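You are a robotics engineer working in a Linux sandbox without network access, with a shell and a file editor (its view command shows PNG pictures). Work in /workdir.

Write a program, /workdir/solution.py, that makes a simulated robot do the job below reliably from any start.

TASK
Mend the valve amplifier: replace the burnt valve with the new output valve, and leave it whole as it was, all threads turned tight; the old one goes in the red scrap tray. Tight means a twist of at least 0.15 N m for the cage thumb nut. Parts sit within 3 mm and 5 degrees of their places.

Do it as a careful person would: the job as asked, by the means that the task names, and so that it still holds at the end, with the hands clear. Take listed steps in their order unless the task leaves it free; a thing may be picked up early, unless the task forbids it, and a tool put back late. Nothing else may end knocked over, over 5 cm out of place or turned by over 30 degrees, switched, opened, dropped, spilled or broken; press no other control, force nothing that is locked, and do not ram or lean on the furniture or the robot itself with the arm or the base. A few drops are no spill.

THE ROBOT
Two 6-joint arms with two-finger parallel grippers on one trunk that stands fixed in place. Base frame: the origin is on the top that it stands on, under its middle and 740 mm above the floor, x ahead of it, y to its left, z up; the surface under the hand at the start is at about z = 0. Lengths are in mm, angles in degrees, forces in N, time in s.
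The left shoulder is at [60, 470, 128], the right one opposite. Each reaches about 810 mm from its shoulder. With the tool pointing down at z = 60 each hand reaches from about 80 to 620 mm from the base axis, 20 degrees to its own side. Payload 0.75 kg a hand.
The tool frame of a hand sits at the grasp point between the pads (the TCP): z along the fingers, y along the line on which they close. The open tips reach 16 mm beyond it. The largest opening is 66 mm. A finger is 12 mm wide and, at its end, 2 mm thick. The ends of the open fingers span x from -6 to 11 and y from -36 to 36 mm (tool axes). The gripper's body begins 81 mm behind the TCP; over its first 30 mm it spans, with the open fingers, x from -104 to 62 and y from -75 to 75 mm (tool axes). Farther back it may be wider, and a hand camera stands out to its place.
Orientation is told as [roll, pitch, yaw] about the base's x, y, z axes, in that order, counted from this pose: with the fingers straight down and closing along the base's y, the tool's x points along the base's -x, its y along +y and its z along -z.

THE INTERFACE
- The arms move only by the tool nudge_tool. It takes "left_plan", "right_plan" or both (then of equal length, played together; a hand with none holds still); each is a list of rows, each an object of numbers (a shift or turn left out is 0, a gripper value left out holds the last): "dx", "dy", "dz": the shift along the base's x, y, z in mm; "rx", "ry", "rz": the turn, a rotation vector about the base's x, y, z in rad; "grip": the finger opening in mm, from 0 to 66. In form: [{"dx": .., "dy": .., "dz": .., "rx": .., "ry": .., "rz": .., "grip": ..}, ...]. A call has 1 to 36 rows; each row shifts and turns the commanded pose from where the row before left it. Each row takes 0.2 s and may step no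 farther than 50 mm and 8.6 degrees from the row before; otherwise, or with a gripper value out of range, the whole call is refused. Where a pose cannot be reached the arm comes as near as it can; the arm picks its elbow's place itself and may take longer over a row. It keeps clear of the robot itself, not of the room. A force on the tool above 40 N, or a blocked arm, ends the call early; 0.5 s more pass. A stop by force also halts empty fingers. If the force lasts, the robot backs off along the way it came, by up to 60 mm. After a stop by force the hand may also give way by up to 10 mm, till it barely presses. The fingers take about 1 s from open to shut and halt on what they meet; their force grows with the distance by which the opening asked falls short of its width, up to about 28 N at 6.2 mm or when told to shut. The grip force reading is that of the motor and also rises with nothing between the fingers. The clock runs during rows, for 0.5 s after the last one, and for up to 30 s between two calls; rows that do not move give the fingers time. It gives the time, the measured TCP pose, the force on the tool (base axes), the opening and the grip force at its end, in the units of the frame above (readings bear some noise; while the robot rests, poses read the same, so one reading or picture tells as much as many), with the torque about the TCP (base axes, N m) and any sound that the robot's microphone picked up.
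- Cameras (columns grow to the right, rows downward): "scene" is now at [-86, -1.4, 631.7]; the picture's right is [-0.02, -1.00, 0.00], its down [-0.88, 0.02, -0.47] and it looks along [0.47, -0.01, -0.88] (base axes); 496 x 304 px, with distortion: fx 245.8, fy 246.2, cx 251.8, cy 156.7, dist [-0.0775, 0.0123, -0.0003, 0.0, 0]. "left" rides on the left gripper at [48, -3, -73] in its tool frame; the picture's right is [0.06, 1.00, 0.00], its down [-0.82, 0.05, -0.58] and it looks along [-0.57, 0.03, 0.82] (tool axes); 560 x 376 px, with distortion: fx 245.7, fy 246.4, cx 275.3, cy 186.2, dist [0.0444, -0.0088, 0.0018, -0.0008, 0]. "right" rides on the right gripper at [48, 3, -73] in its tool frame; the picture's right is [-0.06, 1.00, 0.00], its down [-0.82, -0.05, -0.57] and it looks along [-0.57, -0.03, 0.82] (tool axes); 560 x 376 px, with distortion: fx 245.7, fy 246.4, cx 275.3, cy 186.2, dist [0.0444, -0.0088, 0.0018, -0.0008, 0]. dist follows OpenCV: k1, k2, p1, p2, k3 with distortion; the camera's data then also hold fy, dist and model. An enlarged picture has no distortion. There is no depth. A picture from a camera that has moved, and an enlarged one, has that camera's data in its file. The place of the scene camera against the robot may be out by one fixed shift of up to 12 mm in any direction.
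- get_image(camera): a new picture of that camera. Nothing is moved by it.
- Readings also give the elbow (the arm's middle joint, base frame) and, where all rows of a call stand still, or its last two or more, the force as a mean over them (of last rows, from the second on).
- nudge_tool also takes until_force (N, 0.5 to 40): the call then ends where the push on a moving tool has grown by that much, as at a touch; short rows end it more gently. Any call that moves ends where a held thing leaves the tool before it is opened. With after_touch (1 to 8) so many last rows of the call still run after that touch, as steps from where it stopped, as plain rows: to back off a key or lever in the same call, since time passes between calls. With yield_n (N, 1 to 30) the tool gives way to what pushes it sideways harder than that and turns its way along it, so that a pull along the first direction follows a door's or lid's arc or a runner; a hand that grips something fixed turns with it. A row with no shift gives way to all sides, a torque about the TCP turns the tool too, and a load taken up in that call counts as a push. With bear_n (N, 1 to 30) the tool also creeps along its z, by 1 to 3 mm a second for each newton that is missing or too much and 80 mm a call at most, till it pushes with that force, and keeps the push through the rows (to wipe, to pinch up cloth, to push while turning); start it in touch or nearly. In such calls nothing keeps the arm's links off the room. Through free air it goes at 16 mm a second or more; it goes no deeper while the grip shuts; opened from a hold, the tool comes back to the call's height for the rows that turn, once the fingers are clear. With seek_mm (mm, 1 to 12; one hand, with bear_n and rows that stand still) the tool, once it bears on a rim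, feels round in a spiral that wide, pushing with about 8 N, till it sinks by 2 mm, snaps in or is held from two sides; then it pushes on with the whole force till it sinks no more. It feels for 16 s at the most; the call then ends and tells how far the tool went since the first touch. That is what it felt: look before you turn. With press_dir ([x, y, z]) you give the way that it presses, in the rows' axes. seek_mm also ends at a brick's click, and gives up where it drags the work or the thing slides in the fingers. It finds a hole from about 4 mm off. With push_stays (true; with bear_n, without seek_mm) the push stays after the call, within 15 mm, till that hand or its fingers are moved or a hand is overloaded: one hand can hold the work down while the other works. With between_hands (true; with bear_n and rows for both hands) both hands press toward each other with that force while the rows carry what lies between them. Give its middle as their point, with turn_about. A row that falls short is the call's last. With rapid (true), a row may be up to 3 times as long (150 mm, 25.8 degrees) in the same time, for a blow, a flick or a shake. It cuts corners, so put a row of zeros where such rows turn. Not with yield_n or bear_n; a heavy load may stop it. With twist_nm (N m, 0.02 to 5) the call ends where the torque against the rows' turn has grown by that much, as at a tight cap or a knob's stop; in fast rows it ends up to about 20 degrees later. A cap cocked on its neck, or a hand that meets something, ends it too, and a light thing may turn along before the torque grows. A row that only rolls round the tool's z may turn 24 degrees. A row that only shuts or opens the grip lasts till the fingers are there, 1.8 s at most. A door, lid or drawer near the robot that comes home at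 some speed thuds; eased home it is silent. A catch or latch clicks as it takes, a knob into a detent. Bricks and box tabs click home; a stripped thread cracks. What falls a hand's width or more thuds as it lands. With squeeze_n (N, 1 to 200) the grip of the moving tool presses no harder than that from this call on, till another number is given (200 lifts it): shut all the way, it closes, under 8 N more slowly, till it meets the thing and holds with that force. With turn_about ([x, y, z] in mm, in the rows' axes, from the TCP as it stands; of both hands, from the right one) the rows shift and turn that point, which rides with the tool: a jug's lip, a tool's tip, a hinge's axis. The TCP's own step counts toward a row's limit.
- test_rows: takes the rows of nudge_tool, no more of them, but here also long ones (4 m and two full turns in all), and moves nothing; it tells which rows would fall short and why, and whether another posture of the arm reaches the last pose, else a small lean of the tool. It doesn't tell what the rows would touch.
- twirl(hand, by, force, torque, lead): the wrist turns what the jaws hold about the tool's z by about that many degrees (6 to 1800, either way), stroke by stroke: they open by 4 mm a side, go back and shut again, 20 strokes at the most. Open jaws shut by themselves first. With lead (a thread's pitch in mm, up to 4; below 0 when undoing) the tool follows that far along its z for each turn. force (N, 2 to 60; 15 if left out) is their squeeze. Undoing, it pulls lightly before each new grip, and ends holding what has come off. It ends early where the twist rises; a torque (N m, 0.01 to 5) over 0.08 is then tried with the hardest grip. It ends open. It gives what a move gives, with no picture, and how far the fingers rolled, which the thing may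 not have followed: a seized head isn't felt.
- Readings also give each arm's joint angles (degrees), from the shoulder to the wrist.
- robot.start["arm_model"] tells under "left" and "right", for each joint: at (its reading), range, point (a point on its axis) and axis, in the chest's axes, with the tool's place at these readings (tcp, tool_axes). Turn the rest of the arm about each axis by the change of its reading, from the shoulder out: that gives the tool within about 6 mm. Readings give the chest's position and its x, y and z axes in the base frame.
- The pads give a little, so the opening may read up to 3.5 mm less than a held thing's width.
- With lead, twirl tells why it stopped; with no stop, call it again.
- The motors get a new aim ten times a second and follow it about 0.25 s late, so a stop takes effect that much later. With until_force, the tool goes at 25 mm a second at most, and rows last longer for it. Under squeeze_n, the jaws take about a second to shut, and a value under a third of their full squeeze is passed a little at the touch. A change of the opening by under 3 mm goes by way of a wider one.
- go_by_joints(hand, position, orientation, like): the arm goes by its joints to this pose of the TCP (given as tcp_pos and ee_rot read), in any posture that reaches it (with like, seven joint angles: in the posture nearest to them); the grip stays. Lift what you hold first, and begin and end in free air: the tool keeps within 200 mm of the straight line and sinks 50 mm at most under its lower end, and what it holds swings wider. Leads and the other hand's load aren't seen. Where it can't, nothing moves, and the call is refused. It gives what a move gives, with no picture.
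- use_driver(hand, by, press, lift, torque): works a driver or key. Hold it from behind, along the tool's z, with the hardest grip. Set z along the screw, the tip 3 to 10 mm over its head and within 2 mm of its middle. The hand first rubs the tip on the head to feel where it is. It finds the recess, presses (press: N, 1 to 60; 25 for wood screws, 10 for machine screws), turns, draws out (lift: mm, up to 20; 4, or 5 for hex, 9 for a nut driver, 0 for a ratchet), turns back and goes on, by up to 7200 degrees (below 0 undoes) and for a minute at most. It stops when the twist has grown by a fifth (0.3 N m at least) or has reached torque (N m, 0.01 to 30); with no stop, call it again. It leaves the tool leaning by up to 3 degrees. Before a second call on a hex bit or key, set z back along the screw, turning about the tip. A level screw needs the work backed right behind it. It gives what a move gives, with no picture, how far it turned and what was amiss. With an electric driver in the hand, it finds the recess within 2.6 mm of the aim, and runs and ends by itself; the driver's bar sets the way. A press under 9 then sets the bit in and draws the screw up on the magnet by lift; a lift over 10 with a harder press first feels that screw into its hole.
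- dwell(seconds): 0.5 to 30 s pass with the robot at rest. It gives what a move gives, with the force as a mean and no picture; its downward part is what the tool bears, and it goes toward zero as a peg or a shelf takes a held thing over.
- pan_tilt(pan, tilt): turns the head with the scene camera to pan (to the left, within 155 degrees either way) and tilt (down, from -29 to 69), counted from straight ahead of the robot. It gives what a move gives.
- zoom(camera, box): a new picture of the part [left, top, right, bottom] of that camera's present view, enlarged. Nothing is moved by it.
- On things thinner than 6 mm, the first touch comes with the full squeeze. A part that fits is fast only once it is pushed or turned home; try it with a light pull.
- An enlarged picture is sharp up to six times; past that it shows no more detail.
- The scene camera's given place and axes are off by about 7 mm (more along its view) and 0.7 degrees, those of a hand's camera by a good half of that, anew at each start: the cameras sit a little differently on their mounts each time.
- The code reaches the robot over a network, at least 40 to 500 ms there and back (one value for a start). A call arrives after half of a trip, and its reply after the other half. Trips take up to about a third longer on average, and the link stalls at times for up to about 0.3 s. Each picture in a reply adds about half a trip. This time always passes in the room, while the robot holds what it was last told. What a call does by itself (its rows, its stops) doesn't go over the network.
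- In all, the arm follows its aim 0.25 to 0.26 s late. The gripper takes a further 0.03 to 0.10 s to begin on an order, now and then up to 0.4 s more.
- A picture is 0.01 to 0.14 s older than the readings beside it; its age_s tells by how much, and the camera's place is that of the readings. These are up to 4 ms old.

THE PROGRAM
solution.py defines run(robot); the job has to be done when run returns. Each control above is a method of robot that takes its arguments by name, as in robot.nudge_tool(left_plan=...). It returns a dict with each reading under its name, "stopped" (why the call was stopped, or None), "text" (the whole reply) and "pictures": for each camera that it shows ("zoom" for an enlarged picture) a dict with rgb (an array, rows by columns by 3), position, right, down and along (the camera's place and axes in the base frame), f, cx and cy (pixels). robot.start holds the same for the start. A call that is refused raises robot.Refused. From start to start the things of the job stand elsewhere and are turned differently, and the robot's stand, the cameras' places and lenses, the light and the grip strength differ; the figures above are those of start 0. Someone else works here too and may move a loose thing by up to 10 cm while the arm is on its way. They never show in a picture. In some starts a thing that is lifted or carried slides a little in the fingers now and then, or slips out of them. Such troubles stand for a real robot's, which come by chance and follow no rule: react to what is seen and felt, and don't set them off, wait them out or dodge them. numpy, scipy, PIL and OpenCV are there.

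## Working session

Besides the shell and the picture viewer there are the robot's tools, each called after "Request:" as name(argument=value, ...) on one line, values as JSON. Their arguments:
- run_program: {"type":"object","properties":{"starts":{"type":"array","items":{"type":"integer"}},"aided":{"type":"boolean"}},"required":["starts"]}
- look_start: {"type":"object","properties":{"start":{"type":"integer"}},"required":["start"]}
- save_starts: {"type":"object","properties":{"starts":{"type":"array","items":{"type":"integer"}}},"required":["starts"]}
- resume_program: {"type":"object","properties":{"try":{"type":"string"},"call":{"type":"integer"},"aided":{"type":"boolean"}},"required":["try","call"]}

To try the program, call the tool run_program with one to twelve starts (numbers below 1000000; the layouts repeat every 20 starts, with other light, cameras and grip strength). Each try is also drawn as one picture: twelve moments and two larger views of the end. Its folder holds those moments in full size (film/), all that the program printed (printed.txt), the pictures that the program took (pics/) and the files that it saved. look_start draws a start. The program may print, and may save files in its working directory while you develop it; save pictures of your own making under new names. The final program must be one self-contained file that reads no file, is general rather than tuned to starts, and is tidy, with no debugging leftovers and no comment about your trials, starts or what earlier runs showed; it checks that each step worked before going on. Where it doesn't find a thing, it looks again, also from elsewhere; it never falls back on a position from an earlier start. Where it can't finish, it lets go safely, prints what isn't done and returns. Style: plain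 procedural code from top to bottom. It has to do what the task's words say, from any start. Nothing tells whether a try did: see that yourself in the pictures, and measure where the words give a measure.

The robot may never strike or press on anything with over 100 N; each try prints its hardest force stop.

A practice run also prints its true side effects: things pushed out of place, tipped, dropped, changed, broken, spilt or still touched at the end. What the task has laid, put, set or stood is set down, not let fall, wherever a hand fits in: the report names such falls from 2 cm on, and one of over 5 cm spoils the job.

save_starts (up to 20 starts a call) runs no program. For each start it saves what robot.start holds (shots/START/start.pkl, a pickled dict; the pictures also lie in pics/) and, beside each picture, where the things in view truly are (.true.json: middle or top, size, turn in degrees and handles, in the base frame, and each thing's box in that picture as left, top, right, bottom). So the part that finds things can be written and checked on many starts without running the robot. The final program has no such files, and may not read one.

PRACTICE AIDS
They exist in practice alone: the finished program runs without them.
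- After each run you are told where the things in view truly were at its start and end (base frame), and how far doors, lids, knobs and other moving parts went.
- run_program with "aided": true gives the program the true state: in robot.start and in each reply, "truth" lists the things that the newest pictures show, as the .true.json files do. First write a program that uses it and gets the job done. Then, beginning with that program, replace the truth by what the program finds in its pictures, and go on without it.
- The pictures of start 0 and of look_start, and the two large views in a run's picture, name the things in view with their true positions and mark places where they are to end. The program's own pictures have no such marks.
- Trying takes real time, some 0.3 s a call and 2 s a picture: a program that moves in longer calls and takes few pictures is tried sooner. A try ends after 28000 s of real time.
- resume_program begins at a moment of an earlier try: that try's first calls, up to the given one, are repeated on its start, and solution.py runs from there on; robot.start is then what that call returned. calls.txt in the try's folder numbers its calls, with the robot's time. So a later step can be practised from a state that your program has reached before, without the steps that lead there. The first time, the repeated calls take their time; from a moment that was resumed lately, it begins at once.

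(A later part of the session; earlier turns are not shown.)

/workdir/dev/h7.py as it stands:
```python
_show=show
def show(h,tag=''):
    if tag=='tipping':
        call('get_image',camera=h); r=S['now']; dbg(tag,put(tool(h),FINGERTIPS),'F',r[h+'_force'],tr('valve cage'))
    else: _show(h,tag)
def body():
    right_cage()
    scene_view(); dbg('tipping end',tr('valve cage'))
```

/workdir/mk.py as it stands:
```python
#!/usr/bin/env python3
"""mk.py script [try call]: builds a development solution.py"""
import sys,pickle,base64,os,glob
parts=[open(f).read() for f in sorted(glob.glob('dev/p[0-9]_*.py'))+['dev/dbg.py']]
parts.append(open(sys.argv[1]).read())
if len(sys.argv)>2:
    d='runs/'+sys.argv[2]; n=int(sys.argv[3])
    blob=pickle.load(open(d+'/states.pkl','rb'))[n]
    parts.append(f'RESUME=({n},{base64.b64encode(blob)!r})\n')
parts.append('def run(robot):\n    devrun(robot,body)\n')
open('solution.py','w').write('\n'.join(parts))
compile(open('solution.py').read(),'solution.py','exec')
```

```bash
cd /workdir && cat dev/p5_job.py | head -620
```

```text
# ---------------------------------------------------------------- looking round

def holder_of(name):
    return next((hand for hand in SIDE if S[hand]['held'] == name), None)


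def nearer_first(T):
    return sorted(SIDE, key=lambda hand: from_shoulders(T[:3, 3], [hand]))


def stand_by(hand):
    """Takes an empty hand out to its side, where it hides nothing."""
    T = inv(S['amp']) @ upright((270, 340 * SIDE[hand], 260), -60 * SIDE[hand])
    if not S[hand]['held'] and np.linalg.norm(between(tool(hand), T)[:3]) > 30:
        travel(hand, T)


def look_closer(name):
    """Looks for a thing with the hands' cameras, from one place after the other."""
    for (x, y, yaw), hand in itertools.product(((-60, 260, -100), (60, 260, -60), (-130, 220, -90)), SIDE):
        T = upright((x, y * SIDE[hand], 200), yaw * SIDE[hand])
        if not S[hand]['held'] and fits_at(hand, [T], 66, margin=20):
            travel(hand, T, 66)
            view = look(hand)
            take_bearing(hand, view)
            found = search(placed(view, tool(hand)), name, hand)
            stand_by(hand)
            if found:
                return
    raise Missed(f'the {name} is nowhere to be seen')


def survey(*needed):
    """Looks where the loose things are now, and what is free on the table. The needed things have to be found."""
    for hand in SIDE:
        stand_by(hand)
    view = scene_view()
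    loose = [name for name in dict.fromkeys([*S['at'], *needed]) if not mounted(name) and not holder_of(name)]
    unseen = [name for name in sorted(loose, key=lambda name: name in S['lost']) if not search(view, name)]
    map_table(view)
    for name in needed:
        if name in unseen:
            look_closer(name)
            map_table(view)
    dbg('survey', {n: pose_str(S['at'][n]) for n in loose if n not in unseen}, 'unseen', unseen)


# ---------------------------------------------------------------- picking up and setting down

def grasp(name, azimuth, pitch=0.):
    """Pose of the tool in the thing's frame: it closes across the thing's axis and leans about that line."""
    R = turn(UP * azimuth * DEG) @ turn((0, pitch * DEG, 0)) @ FINGERS_DOWN
    return frame(kind(name)['grip'] * UP, R) @ frame(-np.array(kind(name)['pad']))


def grasps(name, T):
    """Ways to take hold of the thing that rests at T, the upright ones first. The new valve is best taken with its
    stripe toward the camera, and the other things across the row of valves."""
    leans = sorted(span(50, 10), key=abs)
    if not is_round(name):
        end = frame(96 * UP, FINGERS_DOWN) if tilt_of(T) > 115 else np.eye(4)
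        return [end @ grasp(name, azimuth, lean) for lean in leans[:7] for azimuth in (-90, 90)]
    if tilt_of(T) > 135:
        return [frame(-7 * UP) @ grasp(name, azimuth, pitch) for pitch in (180, 160, 140, 135)
                for azimuth in range(0, 360, 20)]
    if tilt_of(T) > 20:
        up = np.degrees(np.arctan2(T[2, 1], T[2, 0]))
        return [frame(-lower * UP) @ grasp(name, up + 90 - 90 * s, s * (tilt_of(T) + lean))
                for lower in ((0, 13, 26) if name.endswith('valve') else (0,))
                for lean in sorted(span(50, 5), key=abs) for s in (1, -1)]
    own, (best, weight) = -yaw_of(T) * name.endswith('nut'), (0, 3) if name == 'new valve' else (90, 20)
    ways = sorted(lattice(range(-180, 180, 15), leans[:9]), key=lambda w: abs(abs(w[0]) - best) + weight * abs(w[1]))
    return [grasp(name, own + azimuth, lean) for azimuth, lean in ways]


def backed(T, mm):
    return T @ frame((0, 0, -mm))


def can_pick(hand, name, T, margin=4.):
    """Whether the hand has room to take the thing with its tool at T, and has not missed it twice that way."""
    misses = sum(h == hand and np.linalg.norm(between(T, M) * POSE_WEIGHTS) < 20 for h, M in S['misses'])
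    poses = [T, backed(T, kind(name)['depth']), raised(T, 45)]
    return misses < 2 and fits_at(hand, poses, kind(name)['wide'], [name], margin)


def pick(hand, name, G):
    """Comes near the thing, makes sure of its place, and takes hold of it."""
    H, K = S[hand], kind(name)
    S['misses'].append((hand, S['at'][name] @ G))
    stand_by(OTHER[hand])
    far = backed(S['at'][name] @ G, K['depth'] + 30)
    travel(hand, far if fits_at(hand, [far], K['wide'], margin=8) else backed(far, -30), K['wide'])
    for reach in (18, 0):
        view = look(hand)
        if not take_bearing(hand, view) and mounted(name):
            raise Missed('the amplifier is not where it was')
        if not sight(hand, view, name, reach):
            raise Missed(f'the {name} is not where it was')
        settle(hand, backed(S['at'][name] @ G, K['depth']), 1.5 if reach else 0.7)
    move(hand, S['at'][name] @ G, 6)
    settle(hand, S['at'][name] @ G, 1.2, 2)
    set_grip(hand, 0, squeeze_n=200)
    show(hand, 'shut')
    if abs(gap(hand) - K['width']) > 2.5:
        set_grip(hand, K['wide'])
        move(hand, backed(tool(hand), K['depth']))
        raise Missed(f'the fingers did not get the {name}')
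    S['misses'].pop()
    H['held'], H['hold'] = name, inv(tool(hand)) @ S['at'].pop(name)
    H['hold'][1, 3] -= put(H['hold'], K['grip'] * UP)[1]


def lift(hand):
    """Lifts what the hand has gripped out of whatever holds it lightly, and looks how it hangs."""
    here = tool(hand)
    for pull in (3, 7, 11, 16, 22):
        move(hand, raised(here, 5), 2, push=-pull)
        show(hand, 'pull')
        if tool(hand)[2, 3] > here[2, 3] + 5:
            move(hand, raised(here, 18), 5)
            return check_hold(hand, look(hand))
    name = S[hand]['held']
    let_go(hand, SEATS[name] if np.linalg.norm(between(here @ S[hand]['hold'], SEATS[name])[:3]) < 4 else None)
    raise Missed(f'the {name} does not come away')


def let_go(hand, T=None):
    """Opens the fingers and draws them back. T is where the thing now is, if that is known exactly."""
    H = S[hand]
    relax(hand, 2)
    name, H['held'], here = H['held'], None, tool(hand)
    S['at'][name] = here @ H['hold'] if T is None else T
    set_grip(hand, kind(name)['wide'])
    move(hand, backed(here, kind(name)['depth'] + 5), 7)


def over(hand, T, height):
    """Pose of the tool that has the held thing so high over the pose T."""
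    return raised(T @ inv(S[hand]['hold']), height)


def line_up(hand, T, height, within):
    """Brings the held thing exactly over the pose T, as the hand's camera shows the two."""
    for _ in range(3):
        view = look(hand)
        if not take_bearing(hand, view) and within < 1:
            raise Missed('the amplifier is not where it was')
        check_hold(hand, view)
        miss = stray(hand, over(hand, T, height))
        settle(hand, over(hand, T, height), within)
        if miss < within + 1:
            break


def aside(T, k, step):
    """The k-th pose on a spiral round T, for a part that does not go in at once."""
    return shifted(T, np.r_[step * np.sqrt(k) * np.array([np.cos(2.4 * k), np.sin(2.4 * k)]), 0, 0, 0, 0])


PARKING = {'left nut': (-30, 200, 0), 'right nut': (-30, -200, 0), 'cage': (60, 320, 0),
           'new valve': (-110, 0, 0), 'burnt valve': (-100, -120, 0)}


def free_spots(hand, name, tilt):
    """Places on the table that the hand reaches with ease and that have room for the thing; those that are roomy and
    near its parking place first."""
    spots = TABLE[::4, ::4].reshape(-1, 3)
    x, y, _ = put(S['amp'], spots).T
    spots = spots[(from_shoulders(spots) > 250) & (from_shoulders(spots, [hand]) < 570) & (x > -20)
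                  & ((x > 70) | (y * SIDE[hand] > 60))]
    foot = kind(name)['hull'][::2] * [1, 1, 0] + 10 * UP
    space = room(spots[:, None] + foot, obstacles(hand, [name])).min(1) - (20 < tilt < 110) * middle_of(name)[2]
    found = []
    for k in np.argsort(np.linalg.norm(spots - PARKING[name], axis=1) - 2 * np.minimum(space, 50)):
        if space[k] > 18 and all(np.linalg.norm(spots[k] - spot) > 20 + len(found) for spot in found):
            found.append(spots[k])
    return found


def on_side(T):
    """The pose of the cage at T after it has sunk flat on to the table."""
    return resting('cage', put(T, middle_of('cage')) * [1, 1, 0], 90, yaw_of(T))


def can_raise(name, T):
    """Whether a hand can stand up the thing that is laid down at T."""
    if name == 'cage':
        return cage_room([on_side(T)])[0] > 20 and way_to_tip(on_side(T), 24)
    return any(can_pick(hand, name, T @ G) for G in grasps(name, T) if lean_of(G) < tilt_of(T) - 35 for hand in SIDE)


def place_for(hand, name, T, G, tilt, spots, suits=lambda there: True):
    """A pose with that tilt at which the hand can set down the thing that is at T and gripped by G; or None."""
    turns, K = [np.eye(4)], kind(name)
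    if is_round(name) or tilt:
        spin = frame(R=turn(UP * -np.arctan2(G[1, 2], G[0, 2]) * is_round(name)))
        turns = [resting(name, np.zeros(3), tilt, yaw) @ spin for yaw in range(0, 360, 30)]
        turns.sort(key=lambda R: np.linalg.norm(between(T, R)[3:]))
    if put(turns[0] @ G, BODY_POINTS)[:, 2].min() < 4:
        return None
    for spot, R in itertools.product(spots, turns):
        there = frame(spot) @ R @ G
        if fits_at(hand, [there, raised(there, 40), backed(there, K['depth'] + 5)], K['wide'], [name], 12):
            if suits(frame(spot) @ R):
                return frame(spot) @ R
    return None


def set_down(hand, T):
    travel(hand, over(hand, T, 20))
    line_up(hand, T, 12, 2)
    touch_down(hand, over(hand, T, 0), (-2, -5, -8))
    let_go(hand)


def park(hand):
    """Sets the held thing down on a free place of the table, upright if the hand can."""
    name, hold = S[hand]['held'], S[hand]['hold']
    for tilt in kind(name)['set_downs']:
        T = place_for(hand, name, tool(hand) @ hold, inv(hold), tilt, free_spots(hand, name, tilt))
        if T is not None:
            return set_down(hand, T)
    raise Missed(f'there is no room for the {name}')


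def rearrange(name):
    """Takes a thing that rests badly to a free place, and stands it up there. If one grip does not allow that, it is
    laid so that the next one does. Where there is no other way, the fingers may brush past something."""
    T = S['at'][name]
    for margin, tilt in itertools.product((4, 0, -4), kind(name)['set_downs']):
        def lean(way):
            return round(max(lean_of(T @ way[1]), abs(lean_of(way[1]) - tilt) - 12 * (tilt == 0)))

        spots = {hand: free_spots(hand, name, tilt)[:25] for hand in SIDE}
        ways = [(hand, G) for G in grasps(name, T) for hand in nearer_first(T)]
        ways.sort(key=lambda way: round(lean(way) - put(way[1], kind(name)['pad'])[2] - 0.25))
        ways = ((hand, G) for hand, G in ways if lean((hand, G)) < 52 and can_pick(hand, name, T @ G, margin))
        for hand, G in itertools.islice(ways, 16):
            place = place_for(hand, name, T, G, tilt, spots[hand], lambda there: tilt < 20 or can_raise(name, there))
            if place is not None:
                dbg('rearrange', name, hand, margin, pose_str(T), 'tool', pose_str(T @ G), 'to', tilt, pose_str(place), pose_str(place @ G))
                pick(hand, name, G)
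                lift(hand)
                return set_down(hand, place)
    raise Missed(f'the {name} is out of reach')


def reach_for_cage(hand, G, opening):
    """Brings the tool just short of the pose G in the cage's frame, as the hand's camera shows the cage."""
    stand_by(OTHER[hand])
    travel(hand, backed(S['at']['cage'] @ G, 50), opening)
    view = look(hand)
    take_bearing(hand, view)
    sight(hand, view, 'cage', 12)
    settle(hand, backed(S['at']['cage'] @ G, 25), 2)
    return S['at']['cage'] @ G


def cage_room(poses):
    """The least room round the cage at each of these poses. A nut just gives way to it."""
    P = np.array([put(T, KINDS['cage']['hull']) for T in poses])
    return room(P, obstacles('left', ['cage', 'left nut', 'right nut'])).min(1)


def tipped(T, P, degrees):
    """The pose P of the tool, after its fingertips have tipped the lying cage at T over its rim by that much.
    They draw nearer to the rim as they go, so that they stay pressed against the cage."""
    tip, pivot = put(P, FINGERTIPS), put(T, (27, 0, 0)) * [1, 1, 0]
    lever = turn(-T[:3, 1] * [1, 1, 0] * degrees * DEG) @ (tip - pivot) * (1 - (degrees / 180) ** 2)
    return frame(pivot + lever - tip) @ P


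def way_to_tip(T, margin):
    """A hand that can tip up the cage that lies at T, and its tool's pose in the cage's frame; or None."""
    standing = T @ frame((27, 0, -27), turn((0, -90 * DEG, 0)))
    if abs(tilt_of(T) - 90) > 10 or T[2, 3] > 38 or cage_room([standing])[0] < margin:
        return None
    for lean, side, hand in itertools.product((35, 25, 45, 15, 5), (0, 180), nearer_first(T)):
        G = frame((-27, 0, 7 + lean / 10), turn((0, -(90 + lean) * DEG, 0))) @ upright(np.zeros(3), side)
        G = G @ frame(-FINGERTIPS)
        last = tipped(T, T @ G, 75)
        if fits_at(hand, [T @ G, backed(T @ G, 50), last, backed(last, 40)], 40, ['cage']):
            return hand, G
    return None


def tip_up_cage(hand, G):
    """Stands the cage up from its side: the fingertips press on it near its rim, and draw that down to the table."""
    first = reach_for_cage(hand, G, 40)
    settle(hand, raised(first, 12), 2)
    touch_down(hand, first, (4, 0, -2, -4, -6, -8))
    pressing = tool(hand)
    for degrees in range(0, 85, 4):
        move(hand, tipped(S['at']['cage'], pressing, degrees), 30, push=10)
        show(hand, 'tipping')
        if tool(hand)[2, 3] > tipped(S['at']['cage'], pressing, degrees)[2, 3] + 9:
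            break
    move(hand, backed(tool(hand), 40), 5, push=0)


def drag_cage(T):
    """Pinches an ear of the cage, and draws it to where it lies flat and can be tipped up."""
    pinches = [(hand, frame((-9, y, 1), turn(UP * lean * DEG) @ turn((0, -90 * DEG, 0))) @ upright(np.zeros(3), side))
               for lean in sorted(span(45, 15), key=abs) for y in (114, -114) for side in (90, -90) for hand in SIDE]
    pinches = [(hand, G) for hand, G in pinches if fits_at(hand, [T @ G, backed(T @ G, 50)], 26, ['cage'])]
    middle, tight = put(T, middle_of('cage')), min(cage_room([T])[0], 0) - 4
    steps = lattice(span(210, 30), span(300, 30), 0, 0, 0, span(120, 30) * DEG) if pinches else []
    for step in sorted(steps, key=lambda step: np.linalg.norm(step * POSE_WEIGHTS)):
        way = [raised(shifted(T, k * step, middle), 4) for k in np.linspace(0, 1, 13)]
        way.append(on_side(way[-1]))
        if cage_room(way[-1:])[0] < 15 or cage_room(way).min() < tight or not way_to_tip(way[-1], 24):
            continue
        for hand, G in pinches:
            if fits_at(hand, [P @ G for P in way[1::2]] + [backed(way[-1] @ G, 40)], 26, ['cage']):
                dbg('drag', hand, pose_str(T @ G), step)
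                move(hand, reach_for_cage(hand, G, 26), 5)
                set_grip(hand, 0, squeeze_n=200)
                show(hand, 'pinched')
                for P in way[:-1:3] + way[-1:]:
                    move(hand, P @ G, 4, push=0)
                    show(hand, 'dragged')
                set_grip(hand, 26)
                return move(hand, backed(tool(hand), 40))
    raise Missed('the cage lies out of reach')


def right_cage():
    """Takes one step toward standing up a cage that has tumbled."""
    T = S['at']['cage'] = S['at']['cage'] @ frame(R=turn(UP * np.pi * (S['at']['cage'][2, 0] > 0)))
    way = way_to_tip(T, 12)
    dbg('right cage', pose_str(T), tilt_of(T), way and way[0], tr('valve cage'))
    if way:
        tip_up_cage(*way)
    elif any(can_pick(hand, 'cage', T @ G) for G in grasps('cage', T) for hand in SIDE):
        rearrange('cage')
    else:
        drag_cage(T)
    S['lost'].add('cage')


def take(name, hands, suits):
    """Picks the thing up by a grip that suits what comes next, after setting it down anew if need be.
    Gives the hand that holds it."""
    for _ in range(5):
        if holder_of(name):
            return holder_of(name)
        survey(name)
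        if name != 'new valve' or tilt_of(S['at'][name]) < 20 and turn_to_stripe(name):
            for G, hand in itertools.product(grasps(name, S['at'][name]), hands):
                if suits(hand, G) and can_pick(hand, name, S['at'][name] @ G):
                    dbg('take', name, hand, pose_str(S['at'][name] @ G))
                    pick(hand, name, G)
                    lift(hand)
                    return hand
        if name == 'cage' and tilt_of(S['at'][name]) > 35:
            right_cage()
        else:
            rearrange(name)
    raise Missed(f'there is no good grip on the {name}')


# ---------------------------------------------------------------- the thumb nuts

STROKE, STROKES_A_TURN, THREAD = 44., 8.6, 6.


def nut_pose(hand, height=0.):
    """Pose of the tool for its nut on the stud, or so high over it. The fingers have room there for a stroke."""
    nut = raised(SEATS[hand + ' nut'], np.clip(S[hand]['nut_height'], 0, THREAD) + height)
    return nut @ grasp('nut', -90 * SIDE[hand])


def strokes(hands, way, n):
    """Each hand turns its nut by n strokes, loose for way 1 and tight for way -1, and ends holding it."""
    plans, middles = {}, {}
    for hand in hands:
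        middles[hand] = q = solve(hand, nut_pose(hand), S[hand]['q'])
        aim, half = aims_for(hand, q)[0], ROLL * way * SIDE[hand] * STROKE / 2 * DEG
        here = np.r_[aim[:5], S[hand]['q'][5]]
        plans[hand] = [(here, None)]
        for _ in range(n):
            plans[hand] += [(here, 29)] + [(aim - half, None)] * 2 + [(aim - half, 0)] + [(aim + half, None)] * 2
            here = aim + half
    play(plans)
    for hand, q in middles.items():
        show(hand, f"strokes {S[hand]['nut_height']:.1f}")
        if abs(gap(hand) - KINDS['nut']['width']) > 2.5:
            raise Missed(f'the fingers did not get the {hand} nut')
        S[hand]['sag'][1:3] += 0.3 * np.clip(q - S[hand]['q'], -.3 * DEG, .3 * DEG)[1:3]
        S[hand]['nut_height'] += way * n / STROKES_A_TURN


def comes_free(hand):
    """Pulls lightly on the nut in the fingers, and tells whether it rose."""
    here = tool(hand)
    move(hand, raised(here, 4), 2, push=-7)
    show(hand, 'pulled')
    if tool(hand)[2, 3] > here[2, 3] + 4:
        return True
    move(hand, here, push=0)
    return False


def go_to_nut(hand):
    travel(hand, nut_pose(hand, 60), 29)
    for height in (26, 24):
        if not take_bearing(hand, look(hand)) and height == 26:
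            raise Missed('the amplifier is not where it was')
        settle(hand, nut_pose(hand, height))
    move(hand, nut_pose(hand), 6)
    settle(hand, nut_pose(hand), 1, 2)


def leave_nut(hand):
    set_grip(hand, 29)
    move(hand, nut_pose(hand, 30))


def undo_nuts():
    """Both hands turn their nuts nearly off; then one after the other takes its nut away."""
    for hand in SIDE:
        if S[hand]['held']:
            park(hand)
    hands = [hand for hand in SIDE if mounted(hand + ' nut')]
    for hand in hands:
        go_to_nut(hand)
    while hands and max(S[hand]['nut_height'] for hand in hands) < THREAD - 1:
        strokes(hands, 1, 3)
    for hand in hands:
        H, name = S[hand], hand + ' nut'
        for _ in range(16):
            strokes([hand], 1, 2)
            if H['nut_height'] > THREAD - 0.2 and comes_free(hand):
                break
        else:
            raise Missed(f'the {name} does not come off')
        H['held'], H['hold'] = name, inv(grasp(name, -90 * SIDE[hand]))
        del S['at'][name]
        move(hand, raised(tool(hand), 10))
        park(hand)
        stand_by(hand)


def start_thread(hand):
    """Sets the held nut on its stud and gives it a first turn, till a light pull no longer lifts it."""
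    H, name = S[hand], hand + ' nut'
    seat = SEATS[name]
    H['hold'] = H['hold'] @ frame(R=turn(UP * DEG * (yaw_of(over(hand, seat, 0)) + 90 * SIDE[hand] - STROKE / 2)))
    travel(hand, over(hand, seat, 24))
    for k in range(6):
        line_up(hand, aside(seat, k, 1), 15, 0.5)
        dbg(tr('cage thumb nut'))
        touch_down(hand, over(hand, aside(seat, k, 1), 0), (7, 3))
        q = S[hand]['q']
        turned = q - ROLL * SIDE[hand] * STROKE * DEG
        play({hand: [(aim, None) for aim in aims_for(hand, np.array([q, q, turned, turned]), push=12)]})
        show(hand, 'first turn'); dbg(tr('cage thumb nut'))
        if not comes_free(hand):
            S['at'][name], H['held'], H['nut_height'] = seat, None, THREAD
            return
        move(hand, over(hand, seat, 17))
    park(hand)
    raise Missed(f'the {name} does not take the thread')


def put_nuts_on():
    for hand in SIDE:
        name = hand + ' nut'
        if not mounted(name):
            take(name, [hand], lambda _, G: lean_of(G) < 5)
            start_thread(hand)
            strokes([hand], -1, 4)
            leave_nut(hand)


def is_tight(hand, twists):
    """Whether these twists, counted from that of free turning, show a nut that has stopped and been turned hard."""
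    twists = np.array(twists) - np.median(S[hand]['free_twists'] or 0.15)
    return (twists > 0.08).sum() >= 4 and np.sort(twists)[-2:].mean() > 0.18


def tighten_nuts():
    """Both hands turn their nuts down, till they are tight."""
    for hand in SIDE:
        go_to_nut(hand)
    hands, last = list(SIDE), {hand: [] for hand in SIDE}
    for _ in range(50):
        strokes(hands, -1, 3 if min(S[hand]['nut_height'] for hand in hands) > 0.4 else 1)
        for hand in hands:
            twists = S[hand]['free_twists'] if S[hand]['nut_height'] > 0.4 else last[hand]
            twists.append(S['now'][hand + '_ft_torque'][2])
        hands = [hand for hand in hands if not is_tight(hand, last[hand])]
        if not hands:
            break
    dbg('twists', {h: (S[h]['free_twists'], last[h]) for h in SIDE}, tr('cage thumb nut'))
    for hand in SIDE:
        leave_nut(hand)
    if hands:
        raise Missed('a thumb nut does not come tight')


# ---------------------------------------------------------------- the cage

def at_valves(T):
    return (np.abs(put(T, KINDS['cage']['hull'])[:, :2]) < (60, 100)).all(1).any()


def beside_valves(hand, T):
    """The tool's pose T, shifted to where the cage has just left the row of valves, if the hand reaches that."""
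    x, y, _ = (T @ S[hand]['hold'])[:3, 3]
    there = frame((-x, 220 * SIDE[hand] - y, 0)) @ T
    return there if fits_at(hand, [there], 66) else T


def take_cage(suits):
    """Picks the cage up. If it is round the valves or on them, it goes straight up and off along their row."""
    hand = take('cage', SIDE, suits)
    T = tool(hand) @ S[hand]['hold']
    if at_valves(T):
        move(hand, raised(tool(hand), DECK + 104 - put(T, KINDS['cage']['hull'])[:, 2].min()), 8)
        move(hand, beside_valves(hand, tool(hand)), 12)
    return hand


def take_cage_off():
    if not holder_of('cage') and not mounted('cage'):
        survey('cage')
        if not at_valves(S['at']['cage']):
            return
    park(take_cage(lambda hand, G: True))


def press_on(top):
    """Presses on that point with the fingertips."""
    for lean, hand in itertools.product((0, 10, 20), nearer_first(frame(top))):
        T = upright(top, -90 * SIDE[hand]) @ frame(R=turn((0, -lean * DEG, 0))) @ frame(-FINGERTIPS)
        if fits_at(hand, [raised(T, 12), raised(T, 30)], 3):
            stand_by(OTHER[hand])
            travel(hand, raised(T, 30), 3)
            if not take_bearing(hand, look(hand)):
                raise Missed('the amplifier is not where it was')
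            settle(hand, raised(T, 10), 1)
            touch_down(hand, T, (3, -2))
            move(hand, T, 3, push=5)
            show(hand, 'pressing home')
            relax(hand, -4)
            return move(hand, raised(T, 30), push=0)


def press_valves_home():
    """A valve pops out of its socket and snaps into it. While a snap is owing, presses on one valve after the other."""
    for y in (VALVE_Y, -VALVE_Y, 0) * 3:
        owing = S['valves_out']
        for again in range(3):
            if S['valves_out'] > (owing if again else 0):
                press_on((0, y, 143))
    dbg('pressed', S['valves_out'], tr('output valve'), tr('rectifier valve'))
    S['valves_out'] = 0


def put_cage_back():
    def suits(hand, G):
        return fits_at(hand, [seat @ G, raised(seat @ G, 104)], 66, ['cage'])

    seat = SEATS['cage']
    if mounted('cage'):
        return
    if S['valves_out'] > 0:
        take_cage_off()
        press_valves_home()
    hand = take_cage(suits)
    travel(hand, beside_valves(hand, over(hand, seat, 104)))
    move(hand, over(hand, seat, 104), 12)
    line_up(hand, seat, 100, 2)
    move(hand, over(hand, seat, 16), 7)
    for k in range(10):
        line_up(hand, aside(seat, k, 0.8), 15, 0.6)
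        if touch_down(hand, over(hand, aside(seat, k, 0.8), 0), (8, 3, -3)) < 3:
            check_hold(hand, look(hand))
            dbg(put(tool(hand) @ S[hand]['hold'], KINDS['cage']['tips']), tr('valve cage'))
            if S['valves_out'] > 0:
                raise Missed('the cage has loosened a valve')
            if put(tool(hand) @ S[hand]['hold'], KINDS['cage']['tips'])[:, 2].max() < DECK + 4:
                return let_go(hand, seat)
        move(hand, over(hand, seat, 15), 3, push=0)
    raise Missed('the cage does not go over its studs')


# ---------------------------------------------------------------- the valves

def way_into_tray(hand, G):
    """For a valve gripped by G: the tool's poses when its tip meets the tray's floor and when it lies; or None."""
    tray = S['at']['tray']
    across = G[:3, 1] * [1, 1, 0] / np.hypot(G[0, 1], G[1, 1])
    own = np.array([across, np.cross(UP, across), UP])
    ways, grip = [], put(G, KINDS['valve']['pad'])[2] * UP
    for lean, end, side, shift in itertools.product(range(90, 20, -10), (1, -1), (1, -1), (0, -12)):
        R, flat = (tray[:3, :3] @ turn((-end * a * DEG, 0, 0)) @ np.diag([side, side, 1]) @ own for a in (lean, 90))
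        first = frame(put(tray, (shift, -end * 40, 4)) - (KINDS['valve']['hull'] @ R[2]).min() * UP, R)
        slide = (flat - R) @ grip * [1, 1, 0] + (20 - put(first, grip)[2]) * UP
        swing = np.linalg.norm(between(tool(hand), first @ G)[3:]) / DEG * bool(S[hand]['held'])
        cost = 90 - lean + 1.2 * max(0, lean_of(first @ G) - 25) + swing / 15
        ways.append((cost, first @ G, frame(slide) @ first @ G))
    for _, first, last in sorted(ways, key=lambda way: way[0]):
        if lean_of(first) < 60 and fits_at(hand, [last, first, raised(first, 45)], 36, ['burnt valve']):
            return first, last
    return None


def lay_in_tray(hand):
    """Lowers the valve on its tip and lets it swing down between the fingers, till it lies."""
    for _ in range(3):
        way = way_into_tray(hand, inv(S[hand]['hold']))
        if way is None:
            park(hand)
            raise Missed('there is no way into the tray')
        travel(hand, raised(way[0], 45))
        view, tray = look(hand), S['at']['tray']
        take_bearing(hand, view)
```

```bash
cd /workdir && sed -n 620,830p dev/p5_job.py
```

```text
        take_bearing(hand, view)
        check_hold(hand, view)
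        if not sight(hand, view, 'tray', 12) and not search(scene_view(), 'tray'):
            park(hand)
            raise Missed('the tray is not where it was')
        if np.linalg.norm(between(tray, S['at']['tray'])[:2]) < 6:
            break
        map_table(scene_view())
    first, last = way_into_tray(hand, inv(S[hand]['hold'])) or way
    if np.linalg.norm(between(tool(hand), first)[3:]) > 15 * DEG:
        travel(hand, raised(first, 45))
    move(hand, raised(first, 4))
    set_grip(hand, 0, squeeze_n=9)
    for k in np.linspace(0, 1, 5):
        move(hand, shifted(first, between(first, last) * [*[np.sin(k * np.pi / 2)] * 2, k, 0, 0, 0]), 4, push=1)
        show(hand, 'laying')
    let_go(hand, resting('valve', put(tool(hand), KINDS['valve']['pad']) * [1, 1, 0], 90, yaw_of(S['at']['tray']) + 90))
    set_grip(hand, 42, squeeze_n=200)


def is_scrapped():
    name = 'burnt valve'
    if mounted(name) or holder_of(name):
        return False
    survey('tray', name)
    return in_tray(put(S['at'][name], middle_of(name)))


def scrap_burnt_valve():
    def suits(hand, G):
        return (not mounted(name) or abs(G[0, 1]) > 0.9) and way_into_tray(hand, G) is not None

    name = 'burnt valve'
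    if not is_scrapped():
        hand = take(name, ['right', 'left'], suits)
        if np.linalg.norm((tool(hand) @ S[hand]['hold'])[:2, 3]) < 10:
            move(hand, over(hand, SEATS[name], 32), 5)
        lay_in_tray(hand)
        dbg(tr('burnt valve'))
        if not is_scrapped():
            raise Missed('the burnt valve is not in the tray')


def turn_to_stripe(name):
    """Finds which way the white stripe of a standing valve faces, from one side after the other. Tells if it did."""
    view = scene_view()
    T = find_stripe(enlarged(view, put(S['at'][name], 40 * UP), 65), S['at'][name])
    eye = put(inv(S['at'][name]), view['T'][:3, 3])
    for side in np.degrees(np.arctan2(eye[1], eye[0])) + np.array([120, -120, 180, 60, -60, 0]):
        if T is not None:
            break
        for pitch, hand in itertools.product((0, -15, 15, -30), SIDE):
            spy = S['at'][name] @ backed(grasp(name, side + 180, pitch), 50) @ frame((22, 0, 0))
            if fits_at(hand, [spy], 66, margin=12):
                stand_by(OTHER[hand])
                travel(hand, spy, 66)
                view = look(hand)
                take_bearing(hand, view)
                if not sight(hand, view, name, 18):
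                    raise Missed(f'the {name} is not where it was')
                close = enlarged(placed(view, tool(hand)), put(S['at'][name], 25 * UP), 30, hand)
                T = find_stripe(close, S['at'][name])
                break
    if T is not None:
        S['at'][name] = T
        dbg('valve', pose_str(T), tr('output valve'))
    return T is not None


def check_stripe(hand):
    """Measures how the held valve has turned about its axis, if the hand's camera sees its stripe."""
    hold = S[hand]['hold']
    T = find_stripe(enlarged(look(hand), put(hold, 25 * UP), 30, hand), hold)
    dbg('in hand', T is not None and between(hold, T)[3:] / DEG)
    if T is not None and np.linalg.norm(between(hold, T)[3:]) < 35 * DEG:
        S[hand]['hold'] = T


def fit_new_valve():
    def suits(hand, G):
        return fits_at(hand, [seat @ G, raised(seat @ G, 40), backed(seat @ G, 42)], 42, [name])

    name, seat = 'new valve', SEATS['new valve']
    if mounted(name):
        return
    hand = take(name, nearer_first(S['at'].get(name, seat)), suits)
    travel(hand, over(hand, seat, 30))
    for k in range(8):
        aim = aside(seat, k, 0.5) @ frame(R=turn(UP * (0, 0, 4, -4, 0, 8, -8, 0)[k] * DEG))
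        check_hold(hand, look(hand))
        check_stripe(hand)
        line_up(hand, aim, 19, 0.5)
        dbg(tr('output valve'))
        out_before = S['valves_out']
        if touch_down(hand, over(hand, aim, 0), (11, 6, 2)) < 10:
            for push in (6, 12, 16):
                move(hand, over(hand, seat, 0), 3, push=push)
                show(hand, 'press')
            check_hold(hand, look(hand))
            above = (tool(hand) @ S[hand]['hold'])[2, 3] - seat[2, 3]
            dbg('above', above, S['valves_out'], tr('output valve'))
            if above < (4 if S['valves_out'] < out_before else 1.5):
                return let_go(hand, seat)
        move(hand, raised(tool(hand), 8), 3, push=-6)
        move(hand, over(hand, seat, 22), 4)
    park(hand)
    raise Missed('the new valve does not go into its socket')


# ---------------------------------------------------------------- the job

def get_ready():
    """Finds the amplifier and the loose things, and learns where the hands and their cameras truly are."""
    for hand, s in SIDE.items():
        q = posture(hand, inv(S['amp']) @ upright((270, 340 * s, 290), -60 * s))
        call('go_by_joints', hand=hand, position=[270, 340 * s, 290], orientation=[0, 0, -60 * s],
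             like=np.insert(q / DEG, 2, 0).tolist())
        S[hand]['aim'] = q
        set_grip(hand, 66)
    find_amp()
    survey('tray', 'new valve')
    for hand, s in SIDE.items():
        for x, y, z in ((20, 150, 250), (-20, 190, 270), (10, 120, 280), (-50, 150, 250)):
            known = calibrate_camera(hand)
            move(hand, upright((x, y * s, z), -90 * s), 25)
            if known and take_bearing(hand, look(hand), wide=True):
                break
        else:
            raise Missed(f'the {hand} hand does not find its bearings')


def draw_back():
    """Takes the empty hands away from whatever they are at."""
    for hand in SIDE:
        if not S[hand]['held'] and S[hand]['aim'] is not None:
            relax(hand)
            if S['now'][hand + '_grip_force'] > 5:
                set_grip(hand, min(max(gap(hand) + 7, 29), 66))
            if clearance(hand, S[hand]['q'], gap(hand))[0] < 20:
                for T in (backed(tool(hand), 35), raised(tool(hand), 35), backed(tool(hand), 20)):
                    if posture(hand, T, FULL_RANGE) is not None:
                        move(hand, T)
                        break
    for hand in SIDE:
        if S[hand]['aim'] is not None and S['clutter'] is not None:
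            stand_by(hand)


def regroup():
    """After a mishap: finds the amplifier anew, and takes what has fallen on to it to the table."""
    draw_back()
    if S['clutter'] is not None and not any(S[hand]['held'] for hand in SIDE):
        find_amp()
        fallen = list(S['lost'])
        survey(*fallen)
        for name in fallen:
            if name.endswith('nut') and S['at'][name][2, 3] > DECK / 2:
                rearrange(name)


def look_over():
    """Sees that the cage and its nuts are in their places, and the burnt valve in the tray."""
    scrap_burnt_valve()
    find_amp()


def give_up():
    for hand in SIDE:
        if S[hand]['held'] == 'cage':
            take_cage_off()
        elif S[hand]['held']:
            park(hand)
    draw_back()


STEPS = ((get_ready, 'finding the parts'),
         (undo_nuts, 'undoing the thumb nuts'),
         (take_cage_off, 'taking the cage off'),
         (scrap_burnt_valve, 'laying the burnt valve in the tray'),
         (fit_new_valve, 'fitting the new valve'),
         (put_cage_back, 'putting the cage back'),
         (put_nuts_on, 'putting the thumb nuts on'),
         (tighten_nuts, 'tightening the thumb nuts'),
         (look_over, 'the last check'))


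def attempt(what, *actions):
    """Does the actions in turn, and tells whether all went well."""
    try:
        for action in actions:
            action()
    except Exception as trouble:
        print(f'{what}: {trouble}')
        dbg('TROUBLE', what, trouble, '' if isinstance(trouble, Missed) else __import__('traceback').format_exc())
        return False
    return True


def do_steps(steps):
    """Does each step, after a mishap up to six times more. If one cannot be done, lets go and tells what is left."""
    for k, (step, what) in enumerate(steps):
        dbg('STEP', what, S['now']['time'])
        if not attempt(what, step) and not any(attempt(what, regroup, step) for _ in range(6)):
            for _ in range(3):
                if attempt('letting go', give_up):
                    break
            print('Not done: ' + ', '.join(what for _, what in steps[k:]) + '.')
            return
    print('The amplifier is mended.')
```

```bash
cd /workdir && ./mk.py dev/h7.py 041_start409 143 && echo built; ls runs | tail -15
```

```text
built
038_start417
039_start400
040_start400
041_start400
041_start402
041_start403
041_start404
041_start407
041_start408
041_start409
041_start411
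041_start413
041_start416
041_start417
041_start419
```

Request:
resume_program(try="041_start409", call=143, aided=true)

```text
start 409: the program ran to its end; ended at 439 s after 32 calls; force stops 0; side effects: none; picture: runs/042_start409/film.png
truly, at the start (base frame, mm): valve cage middle [152.0, 50.0, 104.0], turned -90.0 degrees; output valve middle [152.0, 104.0, 100.0], turned -90.0 degrees; output valve middle [41.0, 115.0, 43.0], turned 72.0 degrees; rectifier valve middle [152.0, -4.0, 100.0], turned -90.0 degrees; cage thumb nut middle [152.0, 172.0, 68.0], turned -90.0 degrees; cage thumb nut middle [152.0, -72.0, 68.0], turned -90.0 degrees; burnt valve middle [152.0, 50.0, 100.0], turned -90.0 degrees; red scrap tray top [245.0, -225.0, 4.0], turned -90.0 degrees; amplifier chassis middle [193.0, 50.0, 62.0], turned -90.0 degrees; leaflet middle [430.0, 23.0, 133.0], turned -86.0 degrees; scrap tray middle [245.0, -225.0, 17.0], turned -90.0 degrees; valve holder middle [135.0, -270.0, 10.0], turned 0.0 degrees
truly, at the end (base frame, mm): valve cage middle [332.0, 350.0, 27.0], turned -104.0 degrees; output valve middle [152.0, 104.0, 100.0], turned -90.0 degrees; output valve middle [41.0, 115.0, 43.0], turned 72.0 degrees; rectifier valve middle [152.0, -4.0, 100.0], turned -90.0 degrees; cage thumb nut middle [128.0, 230.0, 10.0], turned 90.0 degrees; cage thumb nut middle [65.0, -138.0, 10.0], turned -134.0 degrees; burnt valve middle [152.0, 50.0, 100.0], turned -90.0 degrees; red scrap tray top [245.0, -225.0, 4.0], turned -90.0 degrees; scrap tray middle [245.0, -225.0, 17.0], turned -90.0 degrees; valve holder middle [135.0, -270.0, 10.0], turned 0.0 degrees; amplifier chassis middle [193.0, 50.0, 62.0], turned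 -90.0 degrees; leaflet middle [430.0, 23.0, 133.0], turned -86.0 degrees
```

```bash
cd /workdir && cat runs/042_start409/dbg.txt | cut -c1-260 | head -50
```

```text
[143] right cage [149.19 309.83  26.7 ] tilt [19.34 87.28] yaw -12.3 89.40 left [([196.0, 298.0, 27.0], -102.0, 90)]
[143] travel left 0 [[154.0, 308.0, 120.0]] ends [61.75 49.41] 14
[145] bearing left score 0.00 n 0 x [0. 0. 0.] [0. 0. 0.]
[145] sight cage score 0.64 n 161 x [ 0.17 -0.21  0.49] [-0.12  0.48 -0.1 ]
[146] settled left 1 0.91 [-0.17  0.77 -0.58  0.26  0.09  0.36]
[147] settled left 1 0.56 [-0.23  0.43 -0.36  0.16  0.01  0.2 ]
[151] touched left -4 [ 0.38  0.26 -1.02  0.04 -0.17  0.13] [-0.8, 2.4, 16.8]
[153] tipping [155.74 307.82  55.7 ] F [4.4, -2.2, 5.4] [([195.0, 298.0, 27.0], -102.0, 89)]
[155] tipping [150.81 309.12  55.61] F [7.3, -2.2, 4.7] [([193.0, 299.0, 31.0], -102.0, 85)]
[157] tipping [147.42 310.63  55.52] F [6.8, -1.6, 4.6] [([190.0, 299.0, 31.0], -103.0, 85)]
[159] tipping [144.02 311.32  55.42] F [7.0, -1.5, 4.6] [([187.0, 299.0, 31.0], -104.0, 85)]
[161] tipping [141.35 312.    55.54] F [8.2, -0.5, 6.2] [([186.0, 299.0, 32.0], -104.0, 84)]
[163] tipping [138.33 312.64  55.65] F [6.6, -0.6, 7.6] [([184.0, 300.0, 34.0], -104.0, 81)]
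[165] tipping [135.21 313.24  55.88] F [5.8, 0.7, 10.2] [([182.0, 300.0, 37.0], -104.0, 78)]
[167] tipping [133.73 313.77  55.31] F [4.2, 0.5, 16.0] [([181.0, 300.0, 38.0], -104.0, 76)]
[169] tipping [133.52 313.6   55.13] F [2.9, 1.9, 22.5] [([181.0, 300.0, 38.0], -104.0, 76)]
[171] tipping [133.17 313.67  55.24] F [6.3, 2.6, 26.0] [([180.0, 300.0, 38.0], -104.0, 75)]
[173] tipping [133.34 313.67  55.08] F [6.9, 1.1, 31.2] [([180.0, 300.0, 38.0], -104.0, 75)]
[175] tipping end [([180.0, 300.0, 27.0], -104.0, 90)]
```

```bash
cd /workdir && rm -rf dev_bak10 && cp -r dev dev_bak10 && ./mk.py dev/g1.py && cat dev/g1.py && ./final.py /tmp/final.py && wc -l /tmp/final.py
```

```text
def body():
    do_steps(STEPS)
unused ['run']
calibrate_camera unused {'eye'}
take_cage_off unused {'hand', 'G'}
1991 lines
1990 /tmp/final.py
```

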